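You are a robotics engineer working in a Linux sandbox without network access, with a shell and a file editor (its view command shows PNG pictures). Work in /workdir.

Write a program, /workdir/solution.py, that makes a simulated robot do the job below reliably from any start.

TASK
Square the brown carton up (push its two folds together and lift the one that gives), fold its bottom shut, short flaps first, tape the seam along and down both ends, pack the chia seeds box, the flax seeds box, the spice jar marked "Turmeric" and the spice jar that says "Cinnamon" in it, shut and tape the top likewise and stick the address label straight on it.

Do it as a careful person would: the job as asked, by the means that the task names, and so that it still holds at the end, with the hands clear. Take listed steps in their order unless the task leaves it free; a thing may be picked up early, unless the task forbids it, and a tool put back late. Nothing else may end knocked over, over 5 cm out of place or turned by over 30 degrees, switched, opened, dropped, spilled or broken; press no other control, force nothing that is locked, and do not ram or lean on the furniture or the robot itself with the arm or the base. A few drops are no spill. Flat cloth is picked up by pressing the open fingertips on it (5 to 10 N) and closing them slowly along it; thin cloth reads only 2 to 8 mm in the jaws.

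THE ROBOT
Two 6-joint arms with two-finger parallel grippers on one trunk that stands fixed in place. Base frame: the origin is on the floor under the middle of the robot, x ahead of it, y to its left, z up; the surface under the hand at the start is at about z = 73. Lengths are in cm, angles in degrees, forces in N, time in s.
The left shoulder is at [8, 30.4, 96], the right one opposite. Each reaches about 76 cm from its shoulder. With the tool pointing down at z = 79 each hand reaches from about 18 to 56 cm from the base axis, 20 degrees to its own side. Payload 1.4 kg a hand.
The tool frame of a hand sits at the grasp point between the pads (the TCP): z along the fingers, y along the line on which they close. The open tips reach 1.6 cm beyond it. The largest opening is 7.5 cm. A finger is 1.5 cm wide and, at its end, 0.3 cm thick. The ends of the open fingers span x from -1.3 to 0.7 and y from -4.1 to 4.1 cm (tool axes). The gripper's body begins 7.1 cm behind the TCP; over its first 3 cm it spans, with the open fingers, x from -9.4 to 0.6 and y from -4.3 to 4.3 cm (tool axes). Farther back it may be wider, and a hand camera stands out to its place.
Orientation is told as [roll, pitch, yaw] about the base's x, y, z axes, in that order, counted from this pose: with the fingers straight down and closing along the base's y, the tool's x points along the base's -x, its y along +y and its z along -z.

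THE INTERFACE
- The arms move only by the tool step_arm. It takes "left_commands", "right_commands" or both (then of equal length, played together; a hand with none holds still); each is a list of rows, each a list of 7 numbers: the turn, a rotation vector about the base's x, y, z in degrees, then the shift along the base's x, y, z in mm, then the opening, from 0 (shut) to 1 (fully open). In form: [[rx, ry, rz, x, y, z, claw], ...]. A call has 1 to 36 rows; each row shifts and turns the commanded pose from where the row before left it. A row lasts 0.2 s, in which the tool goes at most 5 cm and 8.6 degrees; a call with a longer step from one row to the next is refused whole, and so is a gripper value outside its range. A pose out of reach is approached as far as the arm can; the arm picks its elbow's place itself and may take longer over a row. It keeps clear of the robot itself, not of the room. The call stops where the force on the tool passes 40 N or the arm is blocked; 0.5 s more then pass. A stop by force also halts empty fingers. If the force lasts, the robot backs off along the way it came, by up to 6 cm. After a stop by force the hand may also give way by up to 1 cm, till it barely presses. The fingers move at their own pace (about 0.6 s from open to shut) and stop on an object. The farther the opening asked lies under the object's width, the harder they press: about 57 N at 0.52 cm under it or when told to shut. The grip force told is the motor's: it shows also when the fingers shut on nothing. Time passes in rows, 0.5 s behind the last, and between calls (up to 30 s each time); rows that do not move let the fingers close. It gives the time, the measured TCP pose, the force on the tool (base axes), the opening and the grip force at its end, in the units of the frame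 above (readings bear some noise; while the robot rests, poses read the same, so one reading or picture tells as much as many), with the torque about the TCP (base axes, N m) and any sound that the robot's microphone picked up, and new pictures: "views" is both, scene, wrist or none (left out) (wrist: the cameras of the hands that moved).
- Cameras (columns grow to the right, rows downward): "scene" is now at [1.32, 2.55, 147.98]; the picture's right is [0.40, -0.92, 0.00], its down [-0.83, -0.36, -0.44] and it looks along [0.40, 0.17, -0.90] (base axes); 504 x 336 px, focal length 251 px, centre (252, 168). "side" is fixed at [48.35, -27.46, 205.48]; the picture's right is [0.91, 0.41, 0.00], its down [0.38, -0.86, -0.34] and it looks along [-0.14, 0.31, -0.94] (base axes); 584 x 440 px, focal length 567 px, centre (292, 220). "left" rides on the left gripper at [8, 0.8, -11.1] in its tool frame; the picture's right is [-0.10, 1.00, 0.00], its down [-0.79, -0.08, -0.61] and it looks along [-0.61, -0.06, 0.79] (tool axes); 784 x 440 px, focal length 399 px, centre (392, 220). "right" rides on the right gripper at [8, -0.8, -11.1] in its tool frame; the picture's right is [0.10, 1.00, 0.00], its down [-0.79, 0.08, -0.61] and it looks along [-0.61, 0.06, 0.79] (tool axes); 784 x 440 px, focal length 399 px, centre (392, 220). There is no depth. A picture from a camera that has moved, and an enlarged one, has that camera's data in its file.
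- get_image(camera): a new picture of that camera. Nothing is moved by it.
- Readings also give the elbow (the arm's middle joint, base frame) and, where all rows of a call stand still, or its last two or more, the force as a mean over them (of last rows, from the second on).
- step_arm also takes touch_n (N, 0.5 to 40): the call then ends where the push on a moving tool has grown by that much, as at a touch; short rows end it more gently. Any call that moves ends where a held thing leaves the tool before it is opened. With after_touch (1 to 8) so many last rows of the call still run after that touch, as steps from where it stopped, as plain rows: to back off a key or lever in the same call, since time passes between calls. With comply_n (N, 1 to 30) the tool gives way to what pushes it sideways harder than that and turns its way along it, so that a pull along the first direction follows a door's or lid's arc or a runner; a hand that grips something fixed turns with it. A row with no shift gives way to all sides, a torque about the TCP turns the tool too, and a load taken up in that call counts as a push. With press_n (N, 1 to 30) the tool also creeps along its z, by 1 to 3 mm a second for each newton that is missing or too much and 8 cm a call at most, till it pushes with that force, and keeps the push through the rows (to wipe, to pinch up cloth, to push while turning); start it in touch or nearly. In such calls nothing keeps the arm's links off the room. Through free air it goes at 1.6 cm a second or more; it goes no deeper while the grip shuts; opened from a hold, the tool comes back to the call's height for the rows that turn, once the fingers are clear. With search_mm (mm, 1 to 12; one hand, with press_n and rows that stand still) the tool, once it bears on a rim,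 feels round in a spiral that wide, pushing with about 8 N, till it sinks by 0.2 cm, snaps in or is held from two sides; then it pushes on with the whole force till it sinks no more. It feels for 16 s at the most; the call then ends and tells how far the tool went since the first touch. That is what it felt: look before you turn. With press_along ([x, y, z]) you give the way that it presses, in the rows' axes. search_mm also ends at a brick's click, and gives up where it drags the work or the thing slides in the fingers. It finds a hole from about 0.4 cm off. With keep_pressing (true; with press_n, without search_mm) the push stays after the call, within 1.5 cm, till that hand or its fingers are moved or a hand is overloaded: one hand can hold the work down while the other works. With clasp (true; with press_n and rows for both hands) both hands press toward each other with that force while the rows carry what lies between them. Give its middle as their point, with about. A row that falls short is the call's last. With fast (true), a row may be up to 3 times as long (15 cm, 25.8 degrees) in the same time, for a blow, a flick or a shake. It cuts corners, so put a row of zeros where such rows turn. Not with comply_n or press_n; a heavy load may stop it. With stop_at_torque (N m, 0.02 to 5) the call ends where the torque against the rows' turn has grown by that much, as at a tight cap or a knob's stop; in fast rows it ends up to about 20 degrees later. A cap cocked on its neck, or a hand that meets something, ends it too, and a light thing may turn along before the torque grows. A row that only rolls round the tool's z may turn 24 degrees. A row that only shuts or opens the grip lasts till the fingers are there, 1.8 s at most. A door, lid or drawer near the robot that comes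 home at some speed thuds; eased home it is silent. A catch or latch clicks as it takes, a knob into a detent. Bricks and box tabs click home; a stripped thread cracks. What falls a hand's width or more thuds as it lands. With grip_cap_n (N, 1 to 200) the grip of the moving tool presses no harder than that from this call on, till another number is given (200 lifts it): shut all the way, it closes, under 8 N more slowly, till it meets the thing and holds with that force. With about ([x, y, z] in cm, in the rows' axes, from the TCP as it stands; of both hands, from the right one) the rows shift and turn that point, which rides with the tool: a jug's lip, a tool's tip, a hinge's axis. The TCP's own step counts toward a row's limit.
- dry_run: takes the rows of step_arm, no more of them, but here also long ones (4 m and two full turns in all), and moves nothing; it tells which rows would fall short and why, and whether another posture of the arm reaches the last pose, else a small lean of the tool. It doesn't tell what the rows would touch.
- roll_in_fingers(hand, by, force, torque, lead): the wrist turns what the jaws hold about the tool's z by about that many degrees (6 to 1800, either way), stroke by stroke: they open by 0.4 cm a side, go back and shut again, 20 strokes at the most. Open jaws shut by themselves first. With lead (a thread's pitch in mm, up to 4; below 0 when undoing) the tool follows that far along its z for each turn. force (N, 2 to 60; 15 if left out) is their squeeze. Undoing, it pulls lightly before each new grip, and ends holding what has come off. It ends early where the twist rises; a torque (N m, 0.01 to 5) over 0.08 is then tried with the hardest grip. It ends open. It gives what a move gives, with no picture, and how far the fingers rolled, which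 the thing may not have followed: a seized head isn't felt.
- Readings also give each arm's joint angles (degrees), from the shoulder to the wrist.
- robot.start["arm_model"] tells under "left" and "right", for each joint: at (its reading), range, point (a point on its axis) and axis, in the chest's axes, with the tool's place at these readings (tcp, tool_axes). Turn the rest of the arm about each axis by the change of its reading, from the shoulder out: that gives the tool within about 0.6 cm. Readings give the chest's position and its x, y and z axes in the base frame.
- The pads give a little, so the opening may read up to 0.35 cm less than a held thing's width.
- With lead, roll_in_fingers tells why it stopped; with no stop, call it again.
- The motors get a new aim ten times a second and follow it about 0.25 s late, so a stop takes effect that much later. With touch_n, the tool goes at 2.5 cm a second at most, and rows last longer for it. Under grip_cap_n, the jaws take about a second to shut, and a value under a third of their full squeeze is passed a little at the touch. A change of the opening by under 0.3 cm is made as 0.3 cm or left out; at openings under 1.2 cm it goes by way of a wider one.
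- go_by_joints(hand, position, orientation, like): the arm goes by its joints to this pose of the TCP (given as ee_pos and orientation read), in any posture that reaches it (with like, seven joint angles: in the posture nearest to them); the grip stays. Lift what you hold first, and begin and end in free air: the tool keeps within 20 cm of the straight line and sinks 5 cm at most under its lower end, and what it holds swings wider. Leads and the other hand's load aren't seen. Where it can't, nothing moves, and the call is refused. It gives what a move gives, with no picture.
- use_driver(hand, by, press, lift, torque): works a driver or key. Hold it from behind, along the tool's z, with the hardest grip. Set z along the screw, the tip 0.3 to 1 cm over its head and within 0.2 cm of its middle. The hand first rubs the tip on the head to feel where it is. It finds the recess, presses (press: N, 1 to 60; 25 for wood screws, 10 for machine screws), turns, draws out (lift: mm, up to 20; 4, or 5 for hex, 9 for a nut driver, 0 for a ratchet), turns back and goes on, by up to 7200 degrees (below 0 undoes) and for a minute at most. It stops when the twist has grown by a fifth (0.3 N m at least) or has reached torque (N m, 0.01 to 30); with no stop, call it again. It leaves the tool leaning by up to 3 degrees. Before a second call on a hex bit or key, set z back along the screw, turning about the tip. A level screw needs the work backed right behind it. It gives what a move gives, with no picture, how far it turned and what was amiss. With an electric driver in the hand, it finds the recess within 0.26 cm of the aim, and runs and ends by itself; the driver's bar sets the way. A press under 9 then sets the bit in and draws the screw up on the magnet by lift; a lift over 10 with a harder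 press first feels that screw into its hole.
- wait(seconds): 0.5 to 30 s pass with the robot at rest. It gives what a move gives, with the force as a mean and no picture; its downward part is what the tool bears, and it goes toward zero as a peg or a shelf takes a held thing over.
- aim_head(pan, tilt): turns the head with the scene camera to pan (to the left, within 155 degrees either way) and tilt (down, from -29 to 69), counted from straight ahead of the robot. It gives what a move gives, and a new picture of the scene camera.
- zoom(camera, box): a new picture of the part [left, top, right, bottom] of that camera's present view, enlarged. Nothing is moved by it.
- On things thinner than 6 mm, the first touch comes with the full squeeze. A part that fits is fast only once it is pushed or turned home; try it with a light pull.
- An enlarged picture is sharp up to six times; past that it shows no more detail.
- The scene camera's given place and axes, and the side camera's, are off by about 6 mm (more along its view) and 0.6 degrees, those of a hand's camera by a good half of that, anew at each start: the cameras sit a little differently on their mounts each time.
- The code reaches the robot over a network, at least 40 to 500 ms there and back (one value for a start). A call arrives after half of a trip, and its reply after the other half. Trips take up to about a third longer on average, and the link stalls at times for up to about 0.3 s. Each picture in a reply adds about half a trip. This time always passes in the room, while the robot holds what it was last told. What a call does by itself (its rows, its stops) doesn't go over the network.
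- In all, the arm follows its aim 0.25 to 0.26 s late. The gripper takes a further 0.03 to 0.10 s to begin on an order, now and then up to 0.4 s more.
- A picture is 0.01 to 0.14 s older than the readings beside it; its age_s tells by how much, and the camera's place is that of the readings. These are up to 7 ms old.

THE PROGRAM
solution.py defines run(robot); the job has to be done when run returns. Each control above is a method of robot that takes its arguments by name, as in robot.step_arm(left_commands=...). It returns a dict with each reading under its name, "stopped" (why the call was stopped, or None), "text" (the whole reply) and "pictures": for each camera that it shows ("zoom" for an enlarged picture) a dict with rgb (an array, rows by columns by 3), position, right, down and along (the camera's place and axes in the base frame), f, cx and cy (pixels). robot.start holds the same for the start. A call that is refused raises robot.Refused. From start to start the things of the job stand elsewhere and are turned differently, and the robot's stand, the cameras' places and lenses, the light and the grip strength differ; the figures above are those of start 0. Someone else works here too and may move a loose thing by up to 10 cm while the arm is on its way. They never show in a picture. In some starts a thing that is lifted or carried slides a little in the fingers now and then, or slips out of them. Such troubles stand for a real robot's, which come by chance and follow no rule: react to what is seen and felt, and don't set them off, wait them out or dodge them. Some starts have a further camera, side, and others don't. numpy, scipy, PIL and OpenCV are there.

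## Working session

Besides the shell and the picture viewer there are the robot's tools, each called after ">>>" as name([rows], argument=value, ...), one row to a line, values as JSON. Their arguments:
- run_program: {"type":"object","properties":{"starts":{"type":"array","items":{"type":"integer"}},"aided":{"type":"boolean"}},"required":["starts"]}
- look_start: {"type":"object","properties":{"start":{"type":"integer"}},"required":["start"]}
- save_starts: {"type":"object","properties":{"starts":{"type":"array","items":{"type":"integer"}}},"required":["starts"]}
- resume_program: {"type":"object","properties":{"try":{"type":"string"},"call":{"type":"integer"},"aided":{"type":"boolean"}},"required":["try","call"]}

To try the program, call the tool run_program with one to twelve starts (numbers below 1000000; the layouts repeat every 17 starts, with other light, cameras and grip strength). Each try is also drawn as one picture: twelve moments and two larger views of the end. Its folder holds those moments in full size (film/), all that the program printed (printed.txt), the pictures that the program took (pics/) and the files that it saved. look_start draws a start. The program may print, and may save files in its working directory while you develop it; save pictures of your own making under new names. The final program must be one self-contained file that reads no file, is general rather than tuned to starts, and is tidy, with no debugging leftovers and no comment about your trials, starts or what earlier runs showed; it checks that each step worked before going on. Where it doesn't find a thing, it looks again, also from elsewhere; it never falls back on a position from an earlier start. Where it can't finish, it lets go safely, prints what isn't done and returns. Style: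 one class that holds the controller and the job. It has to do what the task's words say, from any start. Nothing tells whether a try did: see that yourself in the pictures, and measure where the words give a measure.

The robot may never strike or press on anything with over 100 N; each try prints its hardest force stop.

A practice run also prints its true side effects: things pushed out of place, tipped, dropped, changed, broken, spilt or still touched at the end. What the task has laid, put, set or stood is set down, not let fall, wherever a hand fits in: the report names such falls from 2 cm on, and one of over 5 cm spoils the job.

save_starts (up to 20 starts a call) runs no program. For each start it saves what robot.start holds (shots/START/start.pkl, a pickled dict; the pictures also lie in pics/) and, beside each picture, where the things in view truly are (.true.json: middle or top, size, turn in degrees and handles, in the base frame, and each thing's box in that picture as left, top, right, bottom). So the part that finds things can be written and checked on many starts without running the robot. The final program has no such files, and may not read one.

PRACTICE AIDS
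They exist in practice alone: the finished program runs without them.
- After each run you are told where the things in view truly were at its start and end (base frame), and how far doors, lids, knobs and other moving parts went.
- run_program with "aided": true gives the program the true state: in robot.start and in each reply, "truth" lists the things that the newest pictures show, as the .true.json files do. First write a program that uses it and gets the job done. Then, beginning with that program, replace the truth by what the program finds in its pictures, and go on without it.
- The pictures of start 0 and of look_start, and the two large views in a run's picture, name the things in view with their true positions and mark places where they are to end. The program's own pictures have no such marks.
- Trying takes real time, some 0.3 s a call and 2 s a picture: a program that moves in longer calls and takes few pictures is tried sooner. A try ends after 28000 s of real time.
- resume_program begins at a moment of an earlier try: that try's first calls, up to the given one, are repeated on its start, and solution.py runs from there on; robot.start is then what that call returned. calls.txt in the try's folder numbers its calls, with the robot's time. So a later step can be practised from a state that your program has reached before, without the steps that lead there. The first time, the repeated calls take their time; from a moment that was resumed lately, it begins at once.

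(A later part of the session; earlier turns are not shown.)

View /workdir/view/a.png

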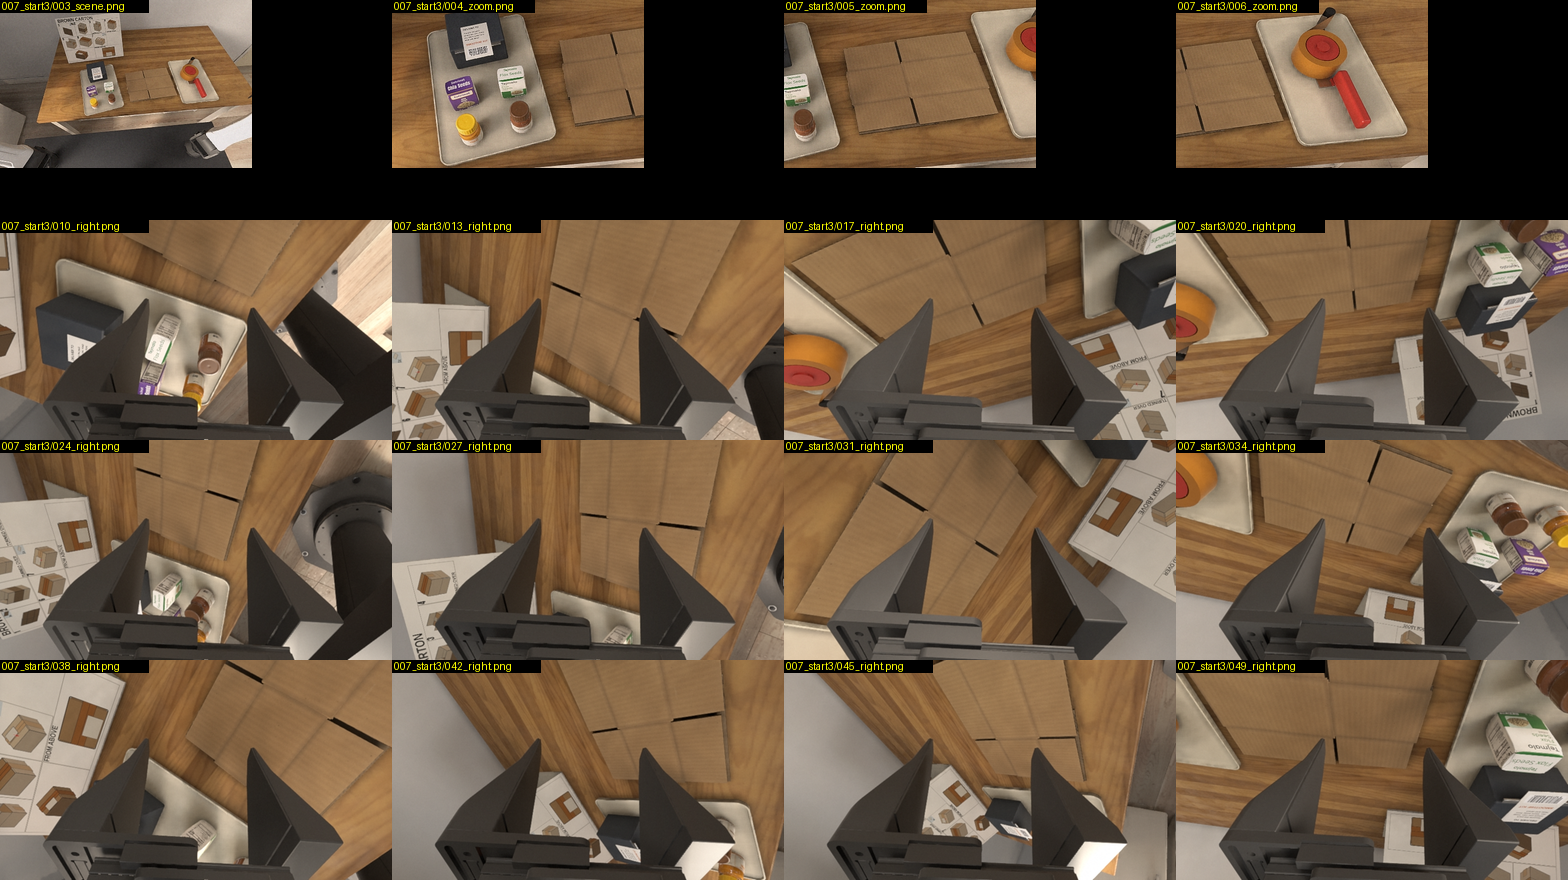

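```bash
cd /workdir; cat > tools/cal1.py <<'EOF'
import sys,glob,os; sys.path.insert(0,'/workdir/tools')
from ortho import *
from scipy.optimize import least_squares
run=sys.argv[1]
log=json.load(open(run+'/log.json'))
zs=[loadpic(f) for f in sorted(glob.glob(run+'/pics/*zoom.png'))]
ws=[loadpic(f) for f in sorted(glob.glob(run+'/pics/*_right.png'))[1:]+sorted(glob.glob(run+'/pics/*_left.png'))[1:]]
x0,x1,y0,y1,res=28,80,-62,30,10
def hp(a,m):
    g=np.log(cv2.cvtColor(a,cv2.COLOR_RGB2GRAY).astype(np.float32)+10); m=m.astype(np.float32)
    def bl(s): return cv2.GaussianBlur(g*m,(0,0),s)/(cv2.GaussianBlur(m,(0,0),s)+1e-6)
    d=(bl(1)-bl(5))*m
    return np.tanh(d/0.05)
ref=0;W=0
for z in zs:
    a=ortho(z,x0,x1,y0,y1,73.5,res); m=cv2.erode((a.sum(2)>0).astype(np.uint8),np.ones((5,5)))>0
    ref=ref+hp(a,m); W=W+m
ref=(ref/np.maximum(W,1)).astype(np.float32); RM=W>0
# heights
xs=np.arange(x1,x0,-1/res); ys=np.arange(y1,y0,-1/res); GX,GY=np.meshgrid(xs,ys,indexing='ij')
def inside(c,size,yaw,pad=0):
    e=np.array([math.cos(math.radians(yaw)),math.sin(math.radians(yaw))]); u=(GX-c[0])*e[0]+(GY-c[1])*e[1]; v=-(GX-c[0])*e[1]+(GY-c[1])*e[0]
    return (abs(u)<size[0]/2+pad)&(abs(v)<size[1]/2+pad)
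H=np.full(GX.shape,73.); H[inside([47.7,-20.9],[31,22.6],-86,.5)]=74.1
H[inside([47.9,12.4],[24,35],-80,.5)]=73.85;H[inside([48.9,-50.4],[24,35],-89,.5)]=73.85
bad=inside([47.9,12.4],[24,35],-80,-2)|inside([48.9,-50.4],[24,35],-89,-2)|((GX>62)&(GY>-8))|(GX<29.5)
def hit(p,uv,z):
    d=p['along']+np.outer((uv[:,0]-p['cx'])/p['f'],p['right'])+np.outer((uv[:,1]-p['cy'])/p['f'],p['down'])
    return p['position']+d*((z-p['position'][2])/d[:,2])[:,None]
def moved(p,v):
    R=Ro.from_rotvec(v[3:],degrees=True).as_matrix(); q=dict(p)
    q['position']=p['position']+v[:3]
    for k in('right','down','along'): q[k]=R@p[k]
    return q
out=[]
for w,L in zip(ws,log[1:]):
    fm=np.ones((440,784),np.uint8)*255
    cv2.fillPoly(fm,[np.array([[280,145],[312,145],[305,330],[485,330],[485,150],[520,150],[705,350],[705,440],[65,440],[65,360]])],0)
    v=np.zeros(6)
    for it,(S,half) in enumerate(((45,45),(25,35),(8,25),(5,20))):
        q=moved(w,v); a=ortho(q,x0,x1,y0,y1,73.5,res); m=ortho({**q,'rgb':fm},x0,x1,y0,y1,73.5,res)>250
        G=np.stack([GX,GY,H],-1)-q['position']; m&=(G@q['along']>0)&(np.linalg.norm(G,axis=-1)<55)
        img=hp(a,m); A=[];B=[]
        for i in range(half+S,img.shape[0]-half-S,half):
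            for j in range(half+S,img.shape[1]-half-S,half):
                sl=np.s_[i-half:i+half,j-half:j+half]
                if m[sl].mean()<.85 or RM[sl].mean()<.9 or bad[sl].mean()>.15: continue
                c=cv2.matchTemplate(ref[i-half-S:i+half+S,j-half-S:j+half+S],img[sl],cv2.TM_CCOEFF_NORMED)
                _,mx,_,(u,t)=cv2.minMaxLoc(c)
                if mx<.4 or min(u,t)==0 or max(u,t)==2*S: continue
                du=(c[t,u-1]-c[t,u+1])/(2*(c[t,u-1]-2*mx+c[t,u+1]));dt=(c[t-1,u]-c[t+1,u])/(2*(c[t-1,u]-2*mx+c[t+1,u]))
                Pr=np.array([GX[i,j]-(t+dt-S)/res,GY[i,j]-(u+du-S)/res,73.5]); hc=zs[0]['position']; h=H[i+t-S,j+u-S]
                A.append(hc+(Pr-hc)*(h-hc[2])/(73.5-hc[2])); B.append(px(q,[GX[i,j],GY[i,j],73.5]))
        if len(A)<5: break
        A=np.array(A);B=np.array(B)
        f=lambda v:np.r_[((hit(moved(w,v),B,A[:,2])-A)[:,:2]).ravel(),v[:3]*.01,v[3:]*.004]
        for sc in ((1,.3) if it<2 else (.1,)): v=least_squares(f,v,loss='cauchy',f_scale=sc).x
    e=np.linalg.norm(f(v)[:-6].reshape(-1,2),axis=1) if len(A)>=5 else np.array([9])
    R=Ro.from_rotvec(v[3:],degrees=True).as_matrix(); p=np.array(L['p']); T=rpy(L['o'])
    dp=w['position']+v[:3]+R@(p-w['position'])-p
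    print(L['h'][0],np.delete(L['q'],2).round(0),'n',len(A),'med %.2f'%np.median(e),'dTCP',dp,'rot',v[3:].round(1),'tool',(T.T@v[3:]).round(1))
    out.append(dict(L,dp=list(dp),rv=list(v[3:]),n=len(A),med=float(np.median(e)),A=np.array(A).tolist(),B=np.array(B).tolist(),pic={k:np.array(x).tolist() for k,x in w.items() if k!='rgb'}))
json.dump(out,open(run+'/fit.json','w'))
EOF
python3 tools/cal1.py runs/007_start3
```

```text
r [ 38.  39.  66.  74. 101. -76.] n 71 med 0.12 dTCP [-1.46  3.2   0.16] rot [-1.5 -6.2 -1.9] tool [4.7 4.  2.5]
r [ 30.  12. 124.  22. 118. -78.] n 162 med 0.05 dTCP [0.03 0.68 0.95] rot [ 4.7 -3.  -0.9] tool [ 3.  -2.8  3.9]
r [ 18.  19. 101.  49.  90.  37.] n 199 med 0.05 dTCP [0.41 0.38 0.9 ] rot [ 3.2 -3.2 -1.7] tool [-3.8 -2.2  2.1]
r [ 17.   1. 113.  48.  87.  18.] n 191 med 0.06 dTCP [0.34 0.26 1.14] rot [ 3.4 -3.1 -1.5] tool [-3.  -3.3  2. ]
r [ 31. -11. 129.  41. 108. -70.] n 161 med 0.07 dTCP [0.1  0.47 1.14] rot [ 5.  -2.5 -1.3] tool [ 2.9 -3.5  3.6]
r [ 36.  11. 111.  40. 129. -57.] n 200 med 0.05 dTCP [-0.06  0.57  0.64] rot [ 5.  -2.9 -1.2] tool [ 1.4 -3.2  4.7]
r [  3.  21. 110.  35.  64.  54.] n 150 med 0.05 dTCP [ 0.25 -0.27  1.13] rot [ 2.4 -3.  -1.4] tool [-4.  -0.6  0.3]
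r [20. 12. 95. 68. 94.  0.] n 209 med 0.06 dTCP [0.46 0.3  0.74] rot [ 3.6 -3.2 -2. ] tool [-2.1 -4.1  2.5]
r [ 42.  31.  98.  29. 125. -82.] n 106 med 0.08 dTCP [-0.23  1.14  0.73] rot [ 4.1 -2.4 -0.9] tool [ 2.7 -1.5  3.7]
r [ 17.   5. 113.  37. 104. -51.] n 166 med 0.05 dTCP [0.36 0.33 1.15] rot [ 3.8 -3.6 -1.1] tool [ 1.8 -4.   3.1]
r [ -5. -11. 129.  34.  82. -68.] n 66 med 0.14 dTCP [0.46 0.22 1.49] rot [ 2.5 -4.1 -0.9] tool [ 3.  -3.5  1.6]
r [ 29.  30.  88.  55. 102.  24.] n 175 med 0.04 dTCP [0.27 0.72 0.64] rot [ 4.1 -2.8 -1.8] tool [-3.4 -2.8  3. ]
r [ 26.  10. 132.  14. 130. -70.] n 161 med 0.05 dTCP [0.02 0.51 0.69] rot [ 4.7 -3.8 -0.6] tool [ 2.3 -3.   4.7]
r [   4.   -2.  116.   51.   90. -112.] n 85 med 0.05 dTCP [0.55 0.13 1.36] rot [ 2.8 -4.  -1.5] tool [ 4.6 -0.2  2.1]
r [ 22.   7. 133.   6. 101. -87.] n 111 med 0.09 dTCP [0.17 0.41 1.53] rot [ 4.3 -3.  -0.6] tool [ 3.8 -2.3  2.8]
r [ -2.  47.  59.  66.  70. -67.] n 63 med 0.30 dTCP [ 0.85 -0.02  0.94] rot [ 2.9 -3.2 -1.5] tool [ 2.2 -3.9  0.8]
r [18. 33. 71. 71. 91. 70.] n 213 med 0.05 dTCP [0.44 0.29 0.89] rot [ 3.1 -3.2 -2.1] tool [-4.3  0.4  2.3]
r [ 18.  36.  71.  78. 105. -28.] n 212 med 0.05 dTCP [0.57 0.25 0.12] rot [ 3.4 -3.9 -2.4] tool [-0.  -4.6  3.3]
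l [ 72.  36.  86.  40. 120. -15.] n 121 med 0.07 dTCP [ 1.01  0.07 -0.47] rot [ 2.7  1.4 -1.9] tool [1.5 1.5 2.9]
l [ 43.  22.  86.  55. 101.   2.] n 119 med 0.16 dTCP [ 0.93  0.41 -0.07] rot [ 0.8  1.6 -1.9] tool [1.  1.4 1.9]
l [ 48.  28.  85.  50. 107.  12.] n 142 med 0.18 dTCP [1.07 0.8  0.03] rot [ 0.5  2.3 -2.1] tool [1.6 1.8 2.1]
l [ 9. 25. 94. 47. 59. 14.] n 55 med 0.34 dTCP [0.9  0.22 1.07] rot [-0.1  1.4 -1. ] tool [0.2 1.8 0.1]
l [ 60.  25. 102.  21.  92.  93.] n 139 med 0.04 dTCP [ 0.56  0.64 -0.7 ] rot [ 1.9  0.2 -2.4] tool [-1.7  0.5  2.5]
l [54. 22. 99. 29. 91. 53.] n 127 med 0.07 dTCP [ 0.84  0.53 -0.43] rot [ 1.7  0.5 -2.2] tool [-0.9  1.4  2.2]
l [ 30.  24. 106.  23.  74.  53.] n 105 med 0.17 dTCP [0.8  1.31 0.37] rot [-0.3  1.4 -2.5] tool [-0.1  2.5  1.4]
l [ 40.  44.  57.  62.  89. -10.] n 130 med 0.14 dTCP [ 0.98  0.19 -0.15] rot [ 0.8  1.1 -1.8] tool [0.8 1.2 1.6]
l [ 61.  44.  54.  79. 106.  -9.] n 169 med 0.06 dTCP [ 0.87 -0.1  -0.39] rot [ 1.4  1.9 -1.6] tool [1.3 1.5 2.1]
l [ 37.  -1. 130.  15.  77. -79.] n 83 med 0.10 dTCP [ 0.19 -1.22  0.15] rot [ 1.7 -0.2 -1.8] tool [1.3 0.3 2. ]
l [ 30.  13. 131. -10.  87. -88.] n 69 med 0.26 dTCP [0.41 0.19 0.36] rot [ 0.8  1.1 -1.9] tool [ 1.5 -1.2  1.4]
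l [ 53.  58.  40.  68. 116. -46.] n 150 med 0.05 dTCP [ 1.06 -0.04 -0.57] rot [ 1.8  1.9 -1.7] tool [1.8 0.6 2.5]
l [31. 30. 86. 42. 77. 91.] n 130 med 0.05 dTCP [ 0.45  0.71 -0.44] rot [ 0.1  0.3 -2.1] tool [-0.7  0.8  1.8]
l [48. 49. 64. 49. 81. 93.] n 176 med 0.05 dTCP [ 0.58  0.67 -0.57] rot [ 0.6  0.6 -2.2] tool [-1.2  0.6  1.9]
l [17. 35. 68. 77. 60. 16.] n 106 med 0.13 dTCP [0.73 0.14 0.18] rot [-0.8 -0.3 -0.9] tool [0.6 0.2 1. ]
l [ 51.  13. 101.  47.  96. 101.] n 124 med 0.06 dTCP [ 0.45  0.63 -0.37] rot [ 1.1  1.1 -2. ] tool [-1.4  0.5  2. ]
l [41. 26. 76. 62. 98. 34.] n 157 med 0.07 dTCP [ 0.78  0.41 -0.11] rot [ 0.5  1.5 -2.1] tool [0.2 1.6 2. ]
l [ 51.  33.  81.  48.  93. -60.] n 136 med 0.06 dTCP [ 0.74 -0.08 -0.27] rot [ 1.4  1.  -1.8] tool [1.6 0.4 1.8]
```

```bash
cd /workdir; python3 tools/cal1.py runs/007_start20 >/dev/null; cat > tools/cal2.py <<'EOF'
import sys,glob,os; sys.path.insert(0,'/workdir/tools')
from ortho import *
from scipy.optimize import least_squares
PT=np.array([[6,0,91.91],[8,0,96],[8,0,122.4],[32.5,0,128.4],[39.9,0,128.4],[43.43,0,128.4]]); Q0=np.array([0,0,90,0,90,0.])
def chain(h,q):
    sg=1 if h=='left' else -1
    A=np.array([[0,0,-sg],[0,1,0],[0,1,0],[0,1,0],[0,0,sg],[-sg,0,0.]]); P=PT+[0,30*sg,0]
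    R=np.eye(3);t=np.zeros(3); ax=[];pt=[]
    for i in range(6):
        ax.append(R@A[i]); pt.append(R@P[i]+t)
        Ri=Ro.from_rotvec(A[i]*(q[i]-Q0[i]),degrees=True).as_matrix(); t=t+R@(P[i]-Ri@P[i]); R=R@Ri
    return R@np.array([56.53,30*sg,124.])+t, R@np.array([[0,0,1],[0,1,0],[-1,0,0.]]),np.array(ax),np.array(pt)
def grav(h,q):
    p,R,ax,pt=chain(h,q)
    ms=[(1,(pt[1]+pt[2])/2,1.47),(2,(pt[2]+pt[3])/2,.98),(3,(pt[3]+pt[4])/2,.47),(4,pt[4],.4),(5,p-10*R[:,2]-3.5*R[:,0],.7)]
    return np.array([sum(ax[j]@np.cross(c-pt[j],[0,0,-9.81*m])/100 for k,c,m in ms if k>=j) for j in range(6)])
def hit(p,uv,z):
    d=p['along']+np.outer((uv[:,0]-p['cx'])/p['f'],p['right'])+np.outer((uv[:,1]-p['cy'])/p['f'],p['down'])
    return p['position']+d*((z-p['position'][2])/d[:,2])[:,None]
if __name__=='__main__':
  for run in sys.argv[1:]:
    D=[d for d in json.load(open(run+'/fit.json')) if d['med']<.1 and d['n']>100]
    head=loadpic(sorted(glob.glob(run+'/pics/*zoom.png'))[0])
    for d in D:
        d['A']=np.array(d['A'])[::2];d['B']=np.array(d['B'])[::2]; d['q']=ik(d['h'],d['p'],rpy(d['o']))[0]; d['g']=grav(d['h'],d['q'])
    def res(v,use,ret=False):
        out=[];info=[]
        Rh=Ro.from_rotvec(v[3:6],degrees=True).as_matrix(); hc=head['position']+v[:3]
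        for d in D:
            w=v[6:36] if d['h']=='left' else v[36:66]
            p0,R0,_,_=chain(d['h'],d['q']); p,R,_,_=chain(d['h'],d['q']+w[:6]+w[12:18]*d['g']+w[24:30]*np.tanh(d['g']/.05)); p=p+w[18:21]; R=Ro.from_rotvec(w[21:24],degrees=True).as_matrix()@R
            c={k:np.array(x) for k,x in d['pic'].items()}; M=R@Ro.from_rotvec(w[9:12],degrees=True).as_matrix()@R0.T
            c['position']=p+R@(R0.T@(c['position']-p0)+w[6:9])
            for k in('right','down','along'): c[k]=M@c[k]
            ray=(d['A']-head['position'])@Rh.T; A=hc+ray*((d['A'][:,2]-hc[2])/ray[:,2])[:,None]
            e=(hit(c,d['B'],A[:,2])-A)[:,:2]; out.append(e.ravel()); info.append((d['h'][0],np.median(np.linalg.norm(e,axis=1)),p-p0))
        return info if ret else np.concatenate(out)
    for name,sg in dict(offs=[5]*6+[.3]*3+[.35]*3+[0]*18,base=[5]*6+[.3]*3+[.35]*3+[0]*6+[2]*3+[0]*9,grav=[5]*6+[.3]*3+[.35]*3+[1]*6+[0]*12,both=[5]*6+[.3]*3+[.35]*3+[1]*6+[2]*3+[0]*9,play=[5]*6+[.3]*3+[.35]*3+[1]*6+[2]*3+[0]*3+[1]*6).items():
        S=np.array([.6]*6+sg*2); I=S>0
        def full(u): v=np.zeros(66); v[I]=u*S[I]; return v
        r=least_squares(lambda u:np.r_[res(full(u),0),u*.3],np.zeros(I.sum()),loss='soft_l1',f_scale=.15,max_nfev=25)
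        v=full(r.x); info=res(v,0,True)
        print(run,name,'med',np.array([i[1] for i in info]))
        print('  head',v[:6])
        for w in (v[6:36],v[36:]): print('  off',w[:6],'cam',w[6:12],'grav',w[12:18],'base',w[18:21],'play',w[24:])
EOF
time python3 tools/cal2.py runs/007_start3 runs/007_start20
```

```text
runs/007_start3 offs med [0.11 0.07 0.09 0.13 0.18 0.12 0.1  0.19 0.12 0.11 0.11 0.17 0.1  0.11 0.15 0.15 0.14 0.16 0.13 0.09 0.11 0.15 0.16 0.17]
  head [ 0.75  0.14 -0.61 -0.13  0.29  1.83]
  off [-2.53  1.03  0.12  0.44 -1.44 -2.61] cam [-0.16  0.25 -0.22  0.27 -0.26 -0.02] grav [0. 0. 0. 0. 0. 0.] base [0. 0. 0.] play [0. 0. 0. 0. 0. 0.]
  off [ 1.39  0.27 -0.54 -3.49 -1.94  1.74] cam [-0.04 -0.24 -0.32  0.13 -0.2   0.08] grav [0. 0. 0. 0. 0. 0.] base [0. 0. 0.] play [0. 0. 0. 0. 0. 0.]
runs/007_start3 base med [0.12 0.08 0.07 0.11 0.17 0.1  0.1  0.09 0.08 0.09 0.1  0.18 0.09 0.1  0.14 0.16 0.14 0.14 0.1  0.07 0.08 0.16 0.13 0.16]
  head [ 0.06  0.05 -0.26 -0.16  0.43 -0.05]
  off [-0.57  1.23  0.71 -0.47 -1.5  -2.54] cam [-0.21  0.18 -0.1   0.15 -0.13 -0.02] grav [0. 0. 0. 0. 0. 0.] base [ 0.18 -0.07  0.59] play [0. 0. 0. 0. 0. 0.]
  off [-0.17  0.55 -0.39 -3.8  -1.96  2.02] cam [-0.03 -0.23 -0.27  0.1  -0.21  0.06] grav [0. 0. 0. 0. 0. 0.] base [-1.66 -0.56  0.39] play [0. 0. 0. 0. 0. 0.]
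runs/007_start3 grav med [0.13 0.08 0.06 0.11 0.14 0.08 0.09 0.11 0.06 0.11 0.1  0.14 0.08 0.11 0.12 0.1  0.13 0.13 0.09 0.07 0.08 0.14 0.13 0.17]
  head [ 0.72  0.07 -0.74 -0.04  0.33  1.35]
  off [-2.09  0.64  2.91  0.19 -1.42 -2.67] cam [-0.3   0.19 -0.14  0.19 -0.14 -0.02] grav [ 0.    0.02 -0.49  0.53 -0.54  2.58] base [0. 0. 0.] play [0. 0. 0. 0. 0. 0.]
  off [ 1.14 -1.35  0.41 -3.9  -1.9   1.98] cam [-0.15 -0.25 -0.27  0.04 -0.15  0.07] grav [ 0.    0.09  0.08  0.01  0.25 -0.06] base [0. 0. 0.] play [0. 0. 0. 0. 0. 0.]
runs/007_start3 both med [0.13 0.08 0.07 0.1  0.14 0.09 0.09 0.1  0.06 0.11 0.08 0.15 0.07 0.11 0.12 0.1  0.14 0.13 0.09 0.07 0.08 0.14 0.13 0.17]
  head [ 0.06  0.   -0.73  0.02  0.31 -0.08]
  off [-0.62  0.99  2.77 -0.05 -1.41 -2.66] cam [-0.3   0.19 -0.07  0.2  -0.11 -0.02] grav [ 0.    0.01 -0.45  0.53 -0.35  1.91] base [0.11 0.01 0.28] play [0. 0. 0. 0. 0. 0.]
  off [-0.27 -1.64  0.42 -3.62 -1.92  2.  ] cam [-0.15 -0.26 -0.37  0.01 -0.14  0.06] grav [ 0.    0.1   0.05 -0.01 -0.02 -0.07] base [-1.32 -0.06 -0.28] play [0. 0. 0. 0. 0. 0.]
runs/007_start3 play med [0.13 0.08 0.08 0.1  0.13 0.09 0.1  0.1  0.05 0.09 0.09 0.14 0.07 0.11 0.13 0.08 0.11 0.1  0.07 0.1  0.08 0.18 0.1  0.17]
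  head [ 0.06  0.01 -0.8  -0.    0.25 -0.07]
  off [-0.67  1.03  1.19  0.04 -1.4  -2.67] cam [-0.24  0.14 -0.18  0.13 -0.18 -0.02] grav [ 0.    0.01 -0.19  0.6  -1.44  0.03] base [ 0.13 -0.01  0.13] play [ 0.    0.04  0.04 -0.23  0.18  0.36]
  off [-0.26 -1.52  0.33 -3.62 -1.87  2.  ] cam [-0.15 -0.26 -0.38 -0.01 -0.15  0.06] grav [ 0.    0.1   0.05 -0.08 -0.16 -0.05] base [-1.28 -0.07 -0.29] play [-0.   -0.05  0.01  0.04  0.02 -0.02]
runs/007_start20 offs med [0.11 0.07 0.15 0.14 0.21 0.11 0.09 0.16 0.18 0.14 0.11 0.14 0.11 0.09 0.19 0.18 0.12 0.16 0.12 0.11 0.12 0.17 0.15 0.21]
  head [ 0.29  0.45 -0.12  0.03  0.38  2.71]
  off [-2.59  0.73  0.41  0.34 -1.35 -2.45] cam [ 0.67  0.39 -0.65  0.25 -0.06 -0.04] grav [0. 0. 0. 0. 0. 0.] base [0. 0. 0.] play [0. 0. 0. 0. 0. 0.]
  off [ 1.45  0.17 -0.57 -3.44 -1.93  1.45] cam [ 0.06  0.2   0.25 -0.02 -0.25 -0.04] grav [0. 0. 0. 0. 0. 0.] base [0. 0. 0.] play [0. 0. 0. 0. 0. 0.]
runs/007_start20 base med [0.12 0.08 0.12 0.12 0.19 0.09 0.08 0.07 0.11 0.12 0.07 0.14 0.1  0.09 0.12 0.18 0.13 0.14 0.08 0.06 0.07 0.18 0.13 0.2 ]
  head [ 0.01  0.1   0.3   0.01  0.55 -0.06]
  off [ 0.26  1.07  1.22 -0.91 -1.44 -2.39] cam [ 0.64  0.31 -0.46  0.12  0.04 -0.03] grav [0. 0. 0. 0. 0. 0.] base [ 1.01 -0.37  0.87] play [0. 0. 0. 0. 0. 0.]
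  off [-0.94  0.5  -0.29 -3.89 -2.    1.77] cam [ 0.08  0.2   0.31 -0.07 -0.25 -0.04] grav [0. 0. 0. 0. 0. 0.] base [-1.71 -0.94  0.51] play [0. 0. 0. 0. 0. 0.]
runs/007_start20 grav med [0.13 0.08 0.12 0.12 0.16 0.09 0.09 0.09 0.1  0.14 0.07 0.11 0.09 0.1  0.11 0.12 0.12 0.13 0.07 0.06 0.1  0.15 0.11 0.2 ]
  head [ 0.34  0.44 -0.18  0.11  0.5   2.28]
  off [-2.21 -0.35  3.8  -0.01 -1.39 -2.53] cam [ 0.54  0.3  -0.45  0.12  0.02 -0.03] grav [-0.    0.06 -0.53  0.66 -0.29  1.08] base [0. 0. 0.] play [0. 0. 0. 0. 0. 0.]
  off [ 1.28 -1.25  0.33 -3.74 -1.97  1.68] cam [-0.04  0.17  0.26 -0.14 -0.23 -0.03] grav [-0.    0.08  0.05  0.05 -0.01 -0.17] base [0. 0. 0.] play [0. 0. 0. 0. 0. 0.]
runs/007_start20 both med [0.13 0.08 0.12 0.11 0.16 0.09 0.08 0.09 0.1  0.14 0.06 0.13 0.08 0.09 0.1  0.12 0.12 0.13 0.07 0.07 0.08 0.15 0.12 0.22]
  head [ 0.01  0.07 -0.04  0.16  0.48 -0.09]
  off [ 0.23  0.32  3.29 -0.4  -1.37 -2.48] cam [ 0.55  0.3  -0.32  0.12  0.08 -0.03] grav [-0.    0.03 -0.44  0.67  0.06  0.54] base [ 0.94 -0.32  0.49] play [0. 0. 0. 0. 0. 0.]
  off [-1.03 -1.21  0.25 -3.57 -1.99  1.73] cam [-0.03  0.16  0.2  -0.16 -0.21 -0.03] grav [-0.    0.08  0.02  0.06 -0.17 -0.17] base [-1.5  -0.54 -0.1 ] play [0. 0. 0. 0. 0. 0.]
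runs/007_start20 play med [0.13 0.09 0.12 0.11 0.15 0.1  0.09 0.09 0.08 0.11 0.07 0.11 0.07 0.1  0.13 0.12 0.1  0.11 0.05 0.09 0.08 0.19 0.11 0.23]
  head [ 0.01  0.07 -0.1   0.12  0.42 -0.07]
  off [ 0.2   0.33  2.3  -0.33 -1.35 -2.49] cam [ 0.59  0.28 -0.36  0.09  0.05 -0.03] grav [-0.    0.03 -0.28  0.75 -0.59  0.04] base [ 0.98 -0.34  0.41] play [-0.    0.01  0.07 -0.14  0.13  0.19]
  off [-1.01 -1.06  0.12 -3.52 -1.92  1.73] cam [-0.01  0.16  0.16 -0.19 -0.22 -0.03] grav [-0.    0.08  0.01 -0.05 -0.52 -0.04] base [-1.45 -0.56 -0.16] play [ 0.   -0.04  0.    0.05  0.05 -0.07]
real	0m47.457s
user	0m59.501s
sys	0m0.189s
```

```bash
cd /workdir
cat > tools/c3.py <<'EOF'
import sys,glob; sys.path.insert(0,'/workdir/tools')
from ortho import *
out=[]
for run in ('runs/007_start3','runs/007_start20'):
  zs=[loadpic(f) for f in sorted(glob.glob(run+'/pics/*zoom.png'))]
  x0,x1,y0,y1,res=33,62,-40,-2,20
  a=ortho(zs[1],x0,x1,y0,y1,74.15,res).copy()
  def P(x,y): return (int((y1-y)*res*4),int((x1-x)*res*4))
  c=np.array([47.2,-14.4]); ya=math.radians(-86.3); e=np.array([math.cos(ya),math.sin(ya)]); n=np.array([-e[1],e[0]])
  for u in (-9,4,22): cv2.line(a,P(*(c+u*e-12*n)),P(*(c+u*e+12*n)),(0,255,255),1,shift=2)
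  for v in (-11.3,-4.8,4.8,11.3): cv2.line(a,P(*(c-10*e+v*n)),P(*(c+23*e+v*n)),(0,255,255),1,shift=2)
  out.append(a)
Image.fromarray(np.hstack(out)).save('view/a.png')
EOF
python3 tools/c3.py
```

```text
(no output)
```

View /workdir/view/a.png

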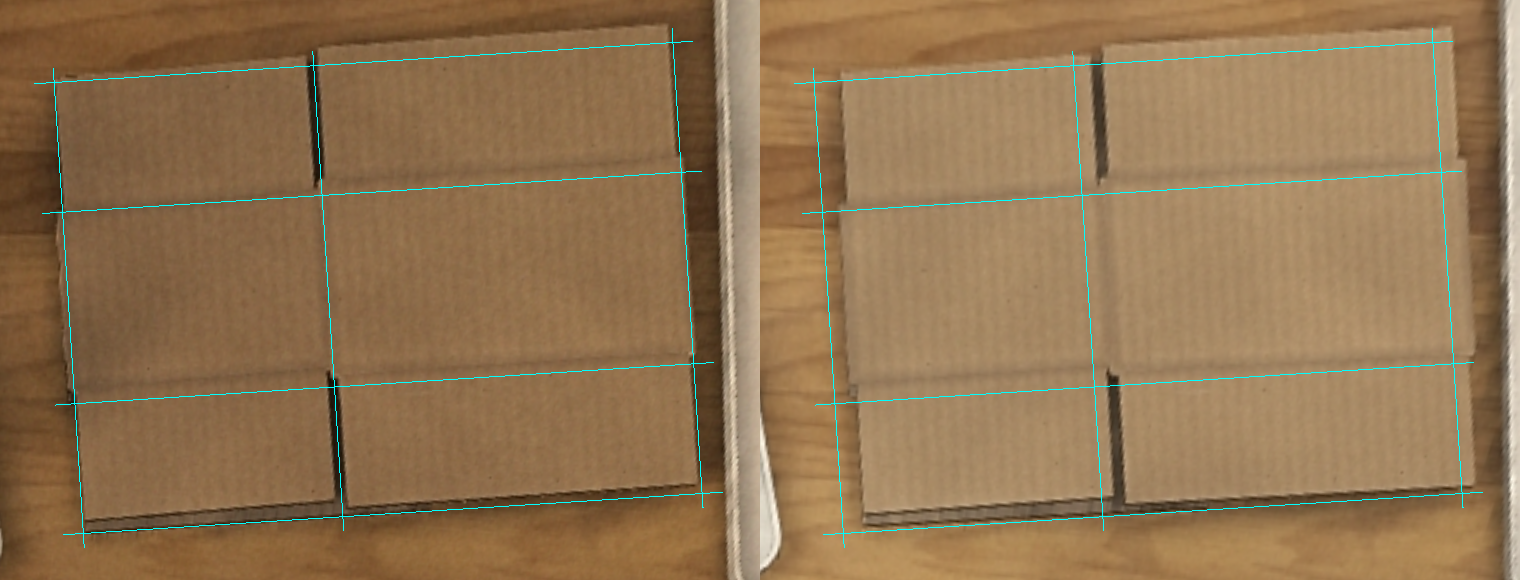

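```bash
cd /workdir; python3 - <<'EOF'
s=open('tools/cal2.py').read()
s=s.replace("        return info if ret","""        for K,dK in KN[run]:
            ray=(np.array(K)+dK-head['position'])@Rh.T; out.append((hc+ray*((K[2]-hc[2])/ray[2])-K)[:2]*20)
        return info if ret""")
s=s.replace("if __name__","""KN={'runs/007_start3':[([51.5,-18,74.15],[.6,0,0]),([43,-18.5,74.15],[.7,0,0]),([53,-36,74.15],[.7,.08,0]),([51,-5,74.15],[.55,-.05,0])],
'runs/007_start20':[([51.5,-18,74.15],[.6,-1.25,0]),([43,-18.5,74.15],[.7,-1.1,0]),([53,-36,74.15],[.55,-1.15,0]),([51,-5,74.15],[.65,-1.25,0])]}
if __name__""")
s=s.replace("dict(offs=","dict(offs=").replace(",play=[5]*6+[.3]*3+[.35]*3+[1]*6+[2]*3+[0]*3+[1]*6","").replace("base=[5]*6+[.3]*3+[.35]*3+[0]*6+[2]*3+[0]*9,","").replace("offs=[5]*6+[.3]*3+[.35]*3+[0]*18,","")
s=s.replace("'play',w[24:]","")
open('tools/cal3.py','w').write(s)
EOF
python3 tools/cal3.py runs/007_start3 runs/007_start20
```

```text
runs/007_start3 grav med [0.17 0.1  0.1  0.15 0.13 0.11 0.1  0.24 0.13 0.25 0.06 0.13 0.13 0.21 0.16 0.12 0.15 0.1  0.16 0.08 0.1  0.14 0.22 0.2 ]
  head [ 0.42 -0.32 -0.37  0.11  0.42  0.08]
  off [-0.88  1.49  2.36  0.45 -1.39 -2.75] cam [-0.37  0.14 -0.    0.1  -0.01 -0.03] grav [ 0.   -0.01 -0.6   0.93 -0.75  0.4 ] base [0. 0. 0.]
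  off [-0.1  -3.71  2.7  -4.44 -1.88  2.12] cam [-0.07 -0.22 -0.48  0.06 -0.18  0.07] grav [ 0.    0.18  0.09 -0.29  1.08  0.07] base [0. 0. 0.]
runs/007_start3 both med [0.12 0.08 0.07 0.1  0.15 0.09 0.1  0.1  0.06 0.12 0.08 0.16 0.07 0.12 0.13 0.11 0.14 0.13 0.1  0.08 0.08 0.17 0.14 0.17]
  head [ 0.16  0.16 -0.2  -0.04  0.3  -0.26]
  off [-0.37  1.91  2.41 -0.42 -1.38 -2.58] cam [-0.23  0.18 -0.    0.17 -0.08 -0.02] grav [ 0.   -0.03 -0.44  0.59 -0.1   1.69] base [0.43 0.25 0.77]
  off [-0.41 -0.75  0.11 -3.73 -1.92  2.02] cam [-0.07 -0.25 -0.34  0.05 -0.12  0.06] grav [ 0.    0.05  0.02  0.07  0.1  -0.1 ] base [-1.27 -0.24  0.07]
runs/007_start20 grav med [0.15 0.1  0.13 0.13 0.14 0.15 0.09 0.23 0.11 0.3  0.07 0.11 0.12 0.19 0.22 0.11 0.14 0.11 0.15 0.09 0.1  0.16 0.19 0.21]
  head [-0.01 -0.08  0.22  0.35  0.52  0.99]
  off [-0.98  1.14  3.42  0.35 -1.31 -2.63] cam [ 0.48  0.29 -0.46  0.11  0.11 -0.04] grav [ 0.    0.   -0.75  1.06 -1.02  4.02] base [0. 0. 0.]
  off [-0.05 -3.44  2.59 -4.24 -1.94  1.81] cam [ 0.06  0.17  0.02 -0.15 -0.29 -0.05] grav [-0.    0.17  0.05 -0.28  0.59  0.07] base [0. 0. 0.]
runs/007_start20 both med [0.13 0.09 0.12 0.11 0.17 0.09 0.09 0.1  0.09 0.15 0.05 0.14 0.08 0.09 0.11 0.13 0.13 0.13 0.08 0.08 0.07 0.18 0.13 0.22]
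  head [-0.06  0.83  0.43  0.09  0.48  0.27]
  off [-0.09  1.15  2.96 -0.7  -1.35 -2.43] cam [ 0.62  0.3  -0.25  0.11  0.11 -0.03] grav [ 0.   -0.   -0.43  0.75  0.32  0.48] base [0.77 0.54 0.93]
  off [-0.64 -0.44 -0.01 -3.7  -1.98  1.74] cam [ 0.05  0.17  0.23 -0.13 -0.18 -0.04] grav [-0.    0.04 -0.01  0.11 -0.07 -0.2 ] base [-1.33 -0.07  0.21]
```

```bash
cd /workdir; python3 - <<'EOF'
s=open('lib.py').read()
a=s.index('class Bot:'); b=s.index('CAMP=')
new='''PT=np.array([[6,0,91.91],[8,0,96],[8,0,122.4],[32.5,0,128.4],[39.9,0,128.4],[43.43,0,128.4]]); Q0=np.array([0,0,90,0,90,0.])
def chain(h,q):
    sg=1 if h=='left' else -1
    A=np.array([[0,0,-sg],[0,1,0],[0,1,0],[0,1,0],[0,0,sg],[-sg,0,0.]]); P=PT+[0,30*sg,0]
    R=np.eye(3);t=np.zeros(3); ax=[];pt=[]; Rs=Ro.from_rotvec(A*(q-Q0)[:,None],degrees=True).as_matrix()
    for i in range(6):
        ax.append(R@A[i]); pt.append(R@P[i]+t); t=t+R@(P[i]-Rs[i]@P[i]); R=R@Rs[i]
    return R@np.array([56.53,30*sg,124.])+t, R@np.array([[0,0,1],[0,1,0],[-1,0,0.]]),np.array(ax),np.array(pt)
def grav(h,q):
    p,R,ax,pt=chain(h,q)
    ms=[(1,(pt[1]+pt[2])/2,1.47),(2,(pt[2]+pt[3])/2,.98),(3,(pt[3]+pt[4])/2,.47),(4,pt[4],.4),(5,p-10*R[:,2]-3.5*R[:,0],.7)]
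    return np.array([sum(ax[j]@np.cross(c-pt[j],[0,0,-9.81*m])/100 for k,c,m in ms if k>=j) for j in range(6)])
CAL={'left':dict(off=np.array([-0.37,1.91,2.41,-0.42,-1.38,-2.58]),g=np.array([0,-.03,-.44,.59,-.1,0]),base=np.array([.43,.25,.77])),
     'right':dict(off=np.array([-.41,-.75,.11,-3.73,-1.92,2.02]),g=np.array([0,.05,.02,.07,.1,0]),base=np.array([-1.27,-.24,.07]))}
STATE=None
class Bot:
    def __init__(s,robot):
        s.r=robot; s.last=robot.start; s.cmd={}; s.grip={}; s.n=0; s.cal=CAL; s.states={}; s.mem={}
        for h in('left','right'):
            s.cmd[h]=s.pose(h); s.grip[h]=min(1,s.last[h+'_gripper_width']/7.49)
        if STATE:
            s.n=STATE['n']; s.grip=STATE['grip']; s.cmd={h:(np.array(v[0]),np.array(v[1])) for h,v in STATE['cmd'].items()}; s.mem=STATE['mem']
    def save(s):
        s.states[s.n]=dict(n=s.n,grip=dict(s.grip),cmd={h:[v[0].tolist(),v[1].tolist()] for h,v in s.cmd.items()},mem=json.loads(json.dumps(s.mem,default=lambda a:a.tolist())))
        json.dump(s.states,open('states.json','w'))
    def totrue(s,h,p,R):
        q=ik(h,p,R)[0]; c=s.cal[h]
        if q is None: q=np.delete(s.last[h+'_joint angles'],2)
        p,R=chain(h,q+c['off']+c['g']*grav(h,q))[:2]; return p+c['base'],R
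    def joints(s,h,p,R):
        c=s.cal[h]; q=ik(h,p-c['base'],R)[0]
        if q is None: return None,-99
        q=q-c['off']; q=q-c['g']*grav(h,q); return q,min((q-LO).min(),(HI-q).min())
    def toread(s,h,p,R):
        q,m=s.joints(h,p,R)
        if m<0: raise Exception(f'unreachable {h} {p} z={R[:,2]} x={R[:,0]} {q}')
        return chain(h,q)[:2]
    def pose(s,h): return s.totrue(h,np.array(s.last[h+'_ee_pos'],float), rpy(s.last[h+'_orientation']))
    def force(s,h): return np.array(s.last[h+'_contact_force'])
    def call(s,name,**k):
        s.save(); r=getattr(s.r,name)(**k); s.n+=1
        if 'left_ee_pos' in r: s.last=r
        if 'truth' in r: s.tr=r['truth']
        return r
    def show(s,tag='',hands=('left','right')):
        s.save(); t=f"[{s.n}] {tag}"
        f=lambda v:' '.join('%.1f'%x for x in v)
        for h in hands:
            p,R=s.pose(h); c,C=s.cmd[h]
            t+=f" |{h[0]} p {f(p)} dp {f(p-c)} F {f(s.force(h))} w {s.last[h+'_gripper_width']}"
        if s.last['stopped']: t+=' STOP '+str(s.last['stopped'])
        for l in s.last['text'].split('\\n'):
            if not l.startswith(('left_','right_','clock','chest','head','left joints','right joints','stopped')): t+=' // '+l
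        print(t)
    def path(s,paths,step=3.,turn=7.,grip=None,hold=0,**k):
        """paths: hand -> list of (p,R), equal lengths"""
        cur={h:s.cmd[h] for h in paths}; trace={h:[] for h in paths}
        if grip: s.grip.update(grip)
        for i in range(len(next(iter(paths.values())))):
            n=1
            for h in paths:
                p,R=paths[h][i]; rv=Ro.from_matrix(R@cur[h][1].T).as_rotvec(degrees=True)
                n=max(n,math.ceil(np.linalg.norm(p-cur[h][0])/step-1e-6),math.ceil(np.linalg.norm(rv)/turn-1e-6))
            for h in paths:
                p,R=paths[h][i]; p=np.array(p,float); rv=Ro.from_matrix(R@cur[h][1].T).as_rotvec(degrees=True)
                trace[h]+=[(cur[h][0]+(p-cur[h][0])*(j+1)/n,Ro.from_rotvec(rv*(j+1)/n,degrees=True).as_matrix()@cur[h][1]) for j in range(n)]
                cur[h]=(p,R)
        rows={}
        for h in paths:
            trace[h]+=[cur[h]]*hold; rd=[s.toread(h,*t) for t in [s.cmd[h]]+trace[h]]
            rows[h]=[[*map(float,Ro.from_matrix(b[1]@a[1].T).as_rotvec(degrees=True).round(5)),*map(float,((b[0]-a[0])*10).round(4)),float(s.grip[h])] for a,b in zip(rd,rd[1:])]
        N=len(next(iter(rows.values()))); views=k.pop('views',None)
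        for a in range(0,N,36):
            kk=dict(k)
            if views and a+36>=N: kk['views']=views
            r=s.call('step_arm',**{h+'_commands':rows[h][a:a+36] for h in paths},**kk)
            short=r['stopped'] or 'out of reach' in r['text'] or 'press_n' in k
            for h in paths: s.cmd[h]=s.pose(h) if short else trace[h][min(N,a+36)-1]
            if short: break
        return r
    def go(s,h,p=None,R=None,g=None,**k):
        p=s.cmd[h][0] if p is None else np.array(p,float); R=s.cmd[h][1] if R is None else R
        return s.path({h:[(p,R)]},grip=None if g is None else {h:g},**k)
    def by(s,h,d,**k): return s.go(h,s.cmd[h][0]+d,**k)
    def jump(s,h,p,R):
        a,A=s.toread(h,np.array(p,float),R)
        r=s.call('go_by_joints',hand=h,position=[float(v) for v in a],orientation=[float(v) for v in torpy(A)])
        s.cmd[h]=(np.array(p,float),R); return r
    def zoom(s,cam,pic,P,half):
        u,v=px(pic,P); H,W=pic['rgb'].shape[:2]; hv=half*H/W
        u=np.clip(u,half,W-half); v=np.clip(v,hv,H-hv)
        return s.call('zoom',camera=cam,box=[int(u-half),int(v-hv),int(u+half),int(v+hv)])['pictures']['zoom']
    def snap(s,P,half=85,cam='scene'):
        if not hasattr(s,'pic'): s.pic={}
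        if cam not in s.pic: s.pic[cam]=s.call('get_image',camera=cam)['pictures'][cam]
        return s.zoom(cam,s.pic[cam],P,half)
    def truth(s,name): return [t for t in s.tr if t['name']==name]
    def carton(s):
        print('      ',' '.join((t['name'][13:].replace('bottom','B').replace('top','T').replace(' flap','').replace(' wall','W').replace(' ','')+'=%.0f'%t['now'] if 'now' in t else f"C={t['centre']} yaw {t['yaw']} tilt {t['tilt']}") for t in sorted(s.tr,key=lambda t:t['name']) if t['name'].startswith('brown') and 'inside' not in t['name']))
'''
open('lib.py','w').write(s[:a]+new+s[b:])
EOF
cat > mk <<'EOF'
#!/usr/bin/env python3
"""mk file.py [run_dir call]: builds solution.py, with the saved state of that call"""
import sys,json,py_compile
s=open('/workdir/lib.py').read()
if len(sys.argv)>2:
    st=json.load(open(f'/workdir/runs/{sys.argv[2]}/states.json'))[sys.argv[3]]
    s=s.replace('STATE=None','STATE='+repr(st))
open('/workdir/solution.py','w').write(s+open(sys.argv[1]).read()); py_compile.compile('/workdir/solution.py',doraise=True)
EOF
cat > last <<'EOF'
#!/bin/sh
# montage of the last run's pictures: last pattern cols scale
cd /workdir; R=$(ls -dt runs/* | head -1); rm -f view/a.png; python3 tools/mont.py view/a.png ${2:-4} ${3:-.8} $(ls $R/pics/*${1:-zoom}*.png); echo $R
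EOF
chmod +x last
cat > exp/e4.py <<'EOF'
def run(robot):
    b=Bot(robot); b.call('aim_head',pan=-15,tilt=58)
    c=np.array([47.2,-14.4,73]); ya=math.radians(-86.3); e=np.array([math.cos(ya),math.sin(ya),0]); n=np.cross(Z,e)
    L=c-9*e; Rr=c+22*e; mid=c+6*e+[0,0,5]
    RL=frame(unit(.55*e+.3*n-.8*Z),y=-e); RR=frame(unit(-.35*e+.3*n-.9*Z),y=-e)
    print(RL,RR)
    tipL=lambda P,R: P-R@np.array([0,0,1.6])
    b.path({'left':[(tipL(L-1.2*e+12*Z,RL),RL)],'right':[(tipL(Rr+1.2*e+12*Z,RR),RR)]},grip={'left':0,'right':0})
    b.path({'left':[(tipL(L-1.2*e+2*Z,RL),RL)],'right':[(tipL(Rr+1.2*e+2*Z,RR),RR)]},step=2,hold=2); b.show('above')
    b.snap(mid)
    for h in ('left','right'):
        b.by(h,-3.5*Z,step=.3,touch_n=4); b.show('table',[h])
        b.go(h,hold=3); b.show('hold',[h])
        b.by(h,.25*Z,hold=3); b.show('up',[h])
    b.snap(mid)
    for k in range(4):
        b.path({'left':[(b.cmd['left'][0]+.4*e,RL)],'right':[(b.cmd['right'][0]-.5*e,RR)]},step=.2,hold=2); b.show('push')
    b.snap(mid); b.carton()
    P0=b.cmd['right'][0]
    for th in (5,10,20,35,50,70,90):
        t=math.radians(th)
        b.go('right',P0-13*(1-math.cos(t))*e+13*math.sin(t)*Z*(1 if th<30 else .85),step=.5,hold=2); b.show(f'arc {th}')
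        if th in (10,35,70,90): b.snap(mid); b.carton()
EOF
./mk exp/e4.py
```

```text
(no output)
```

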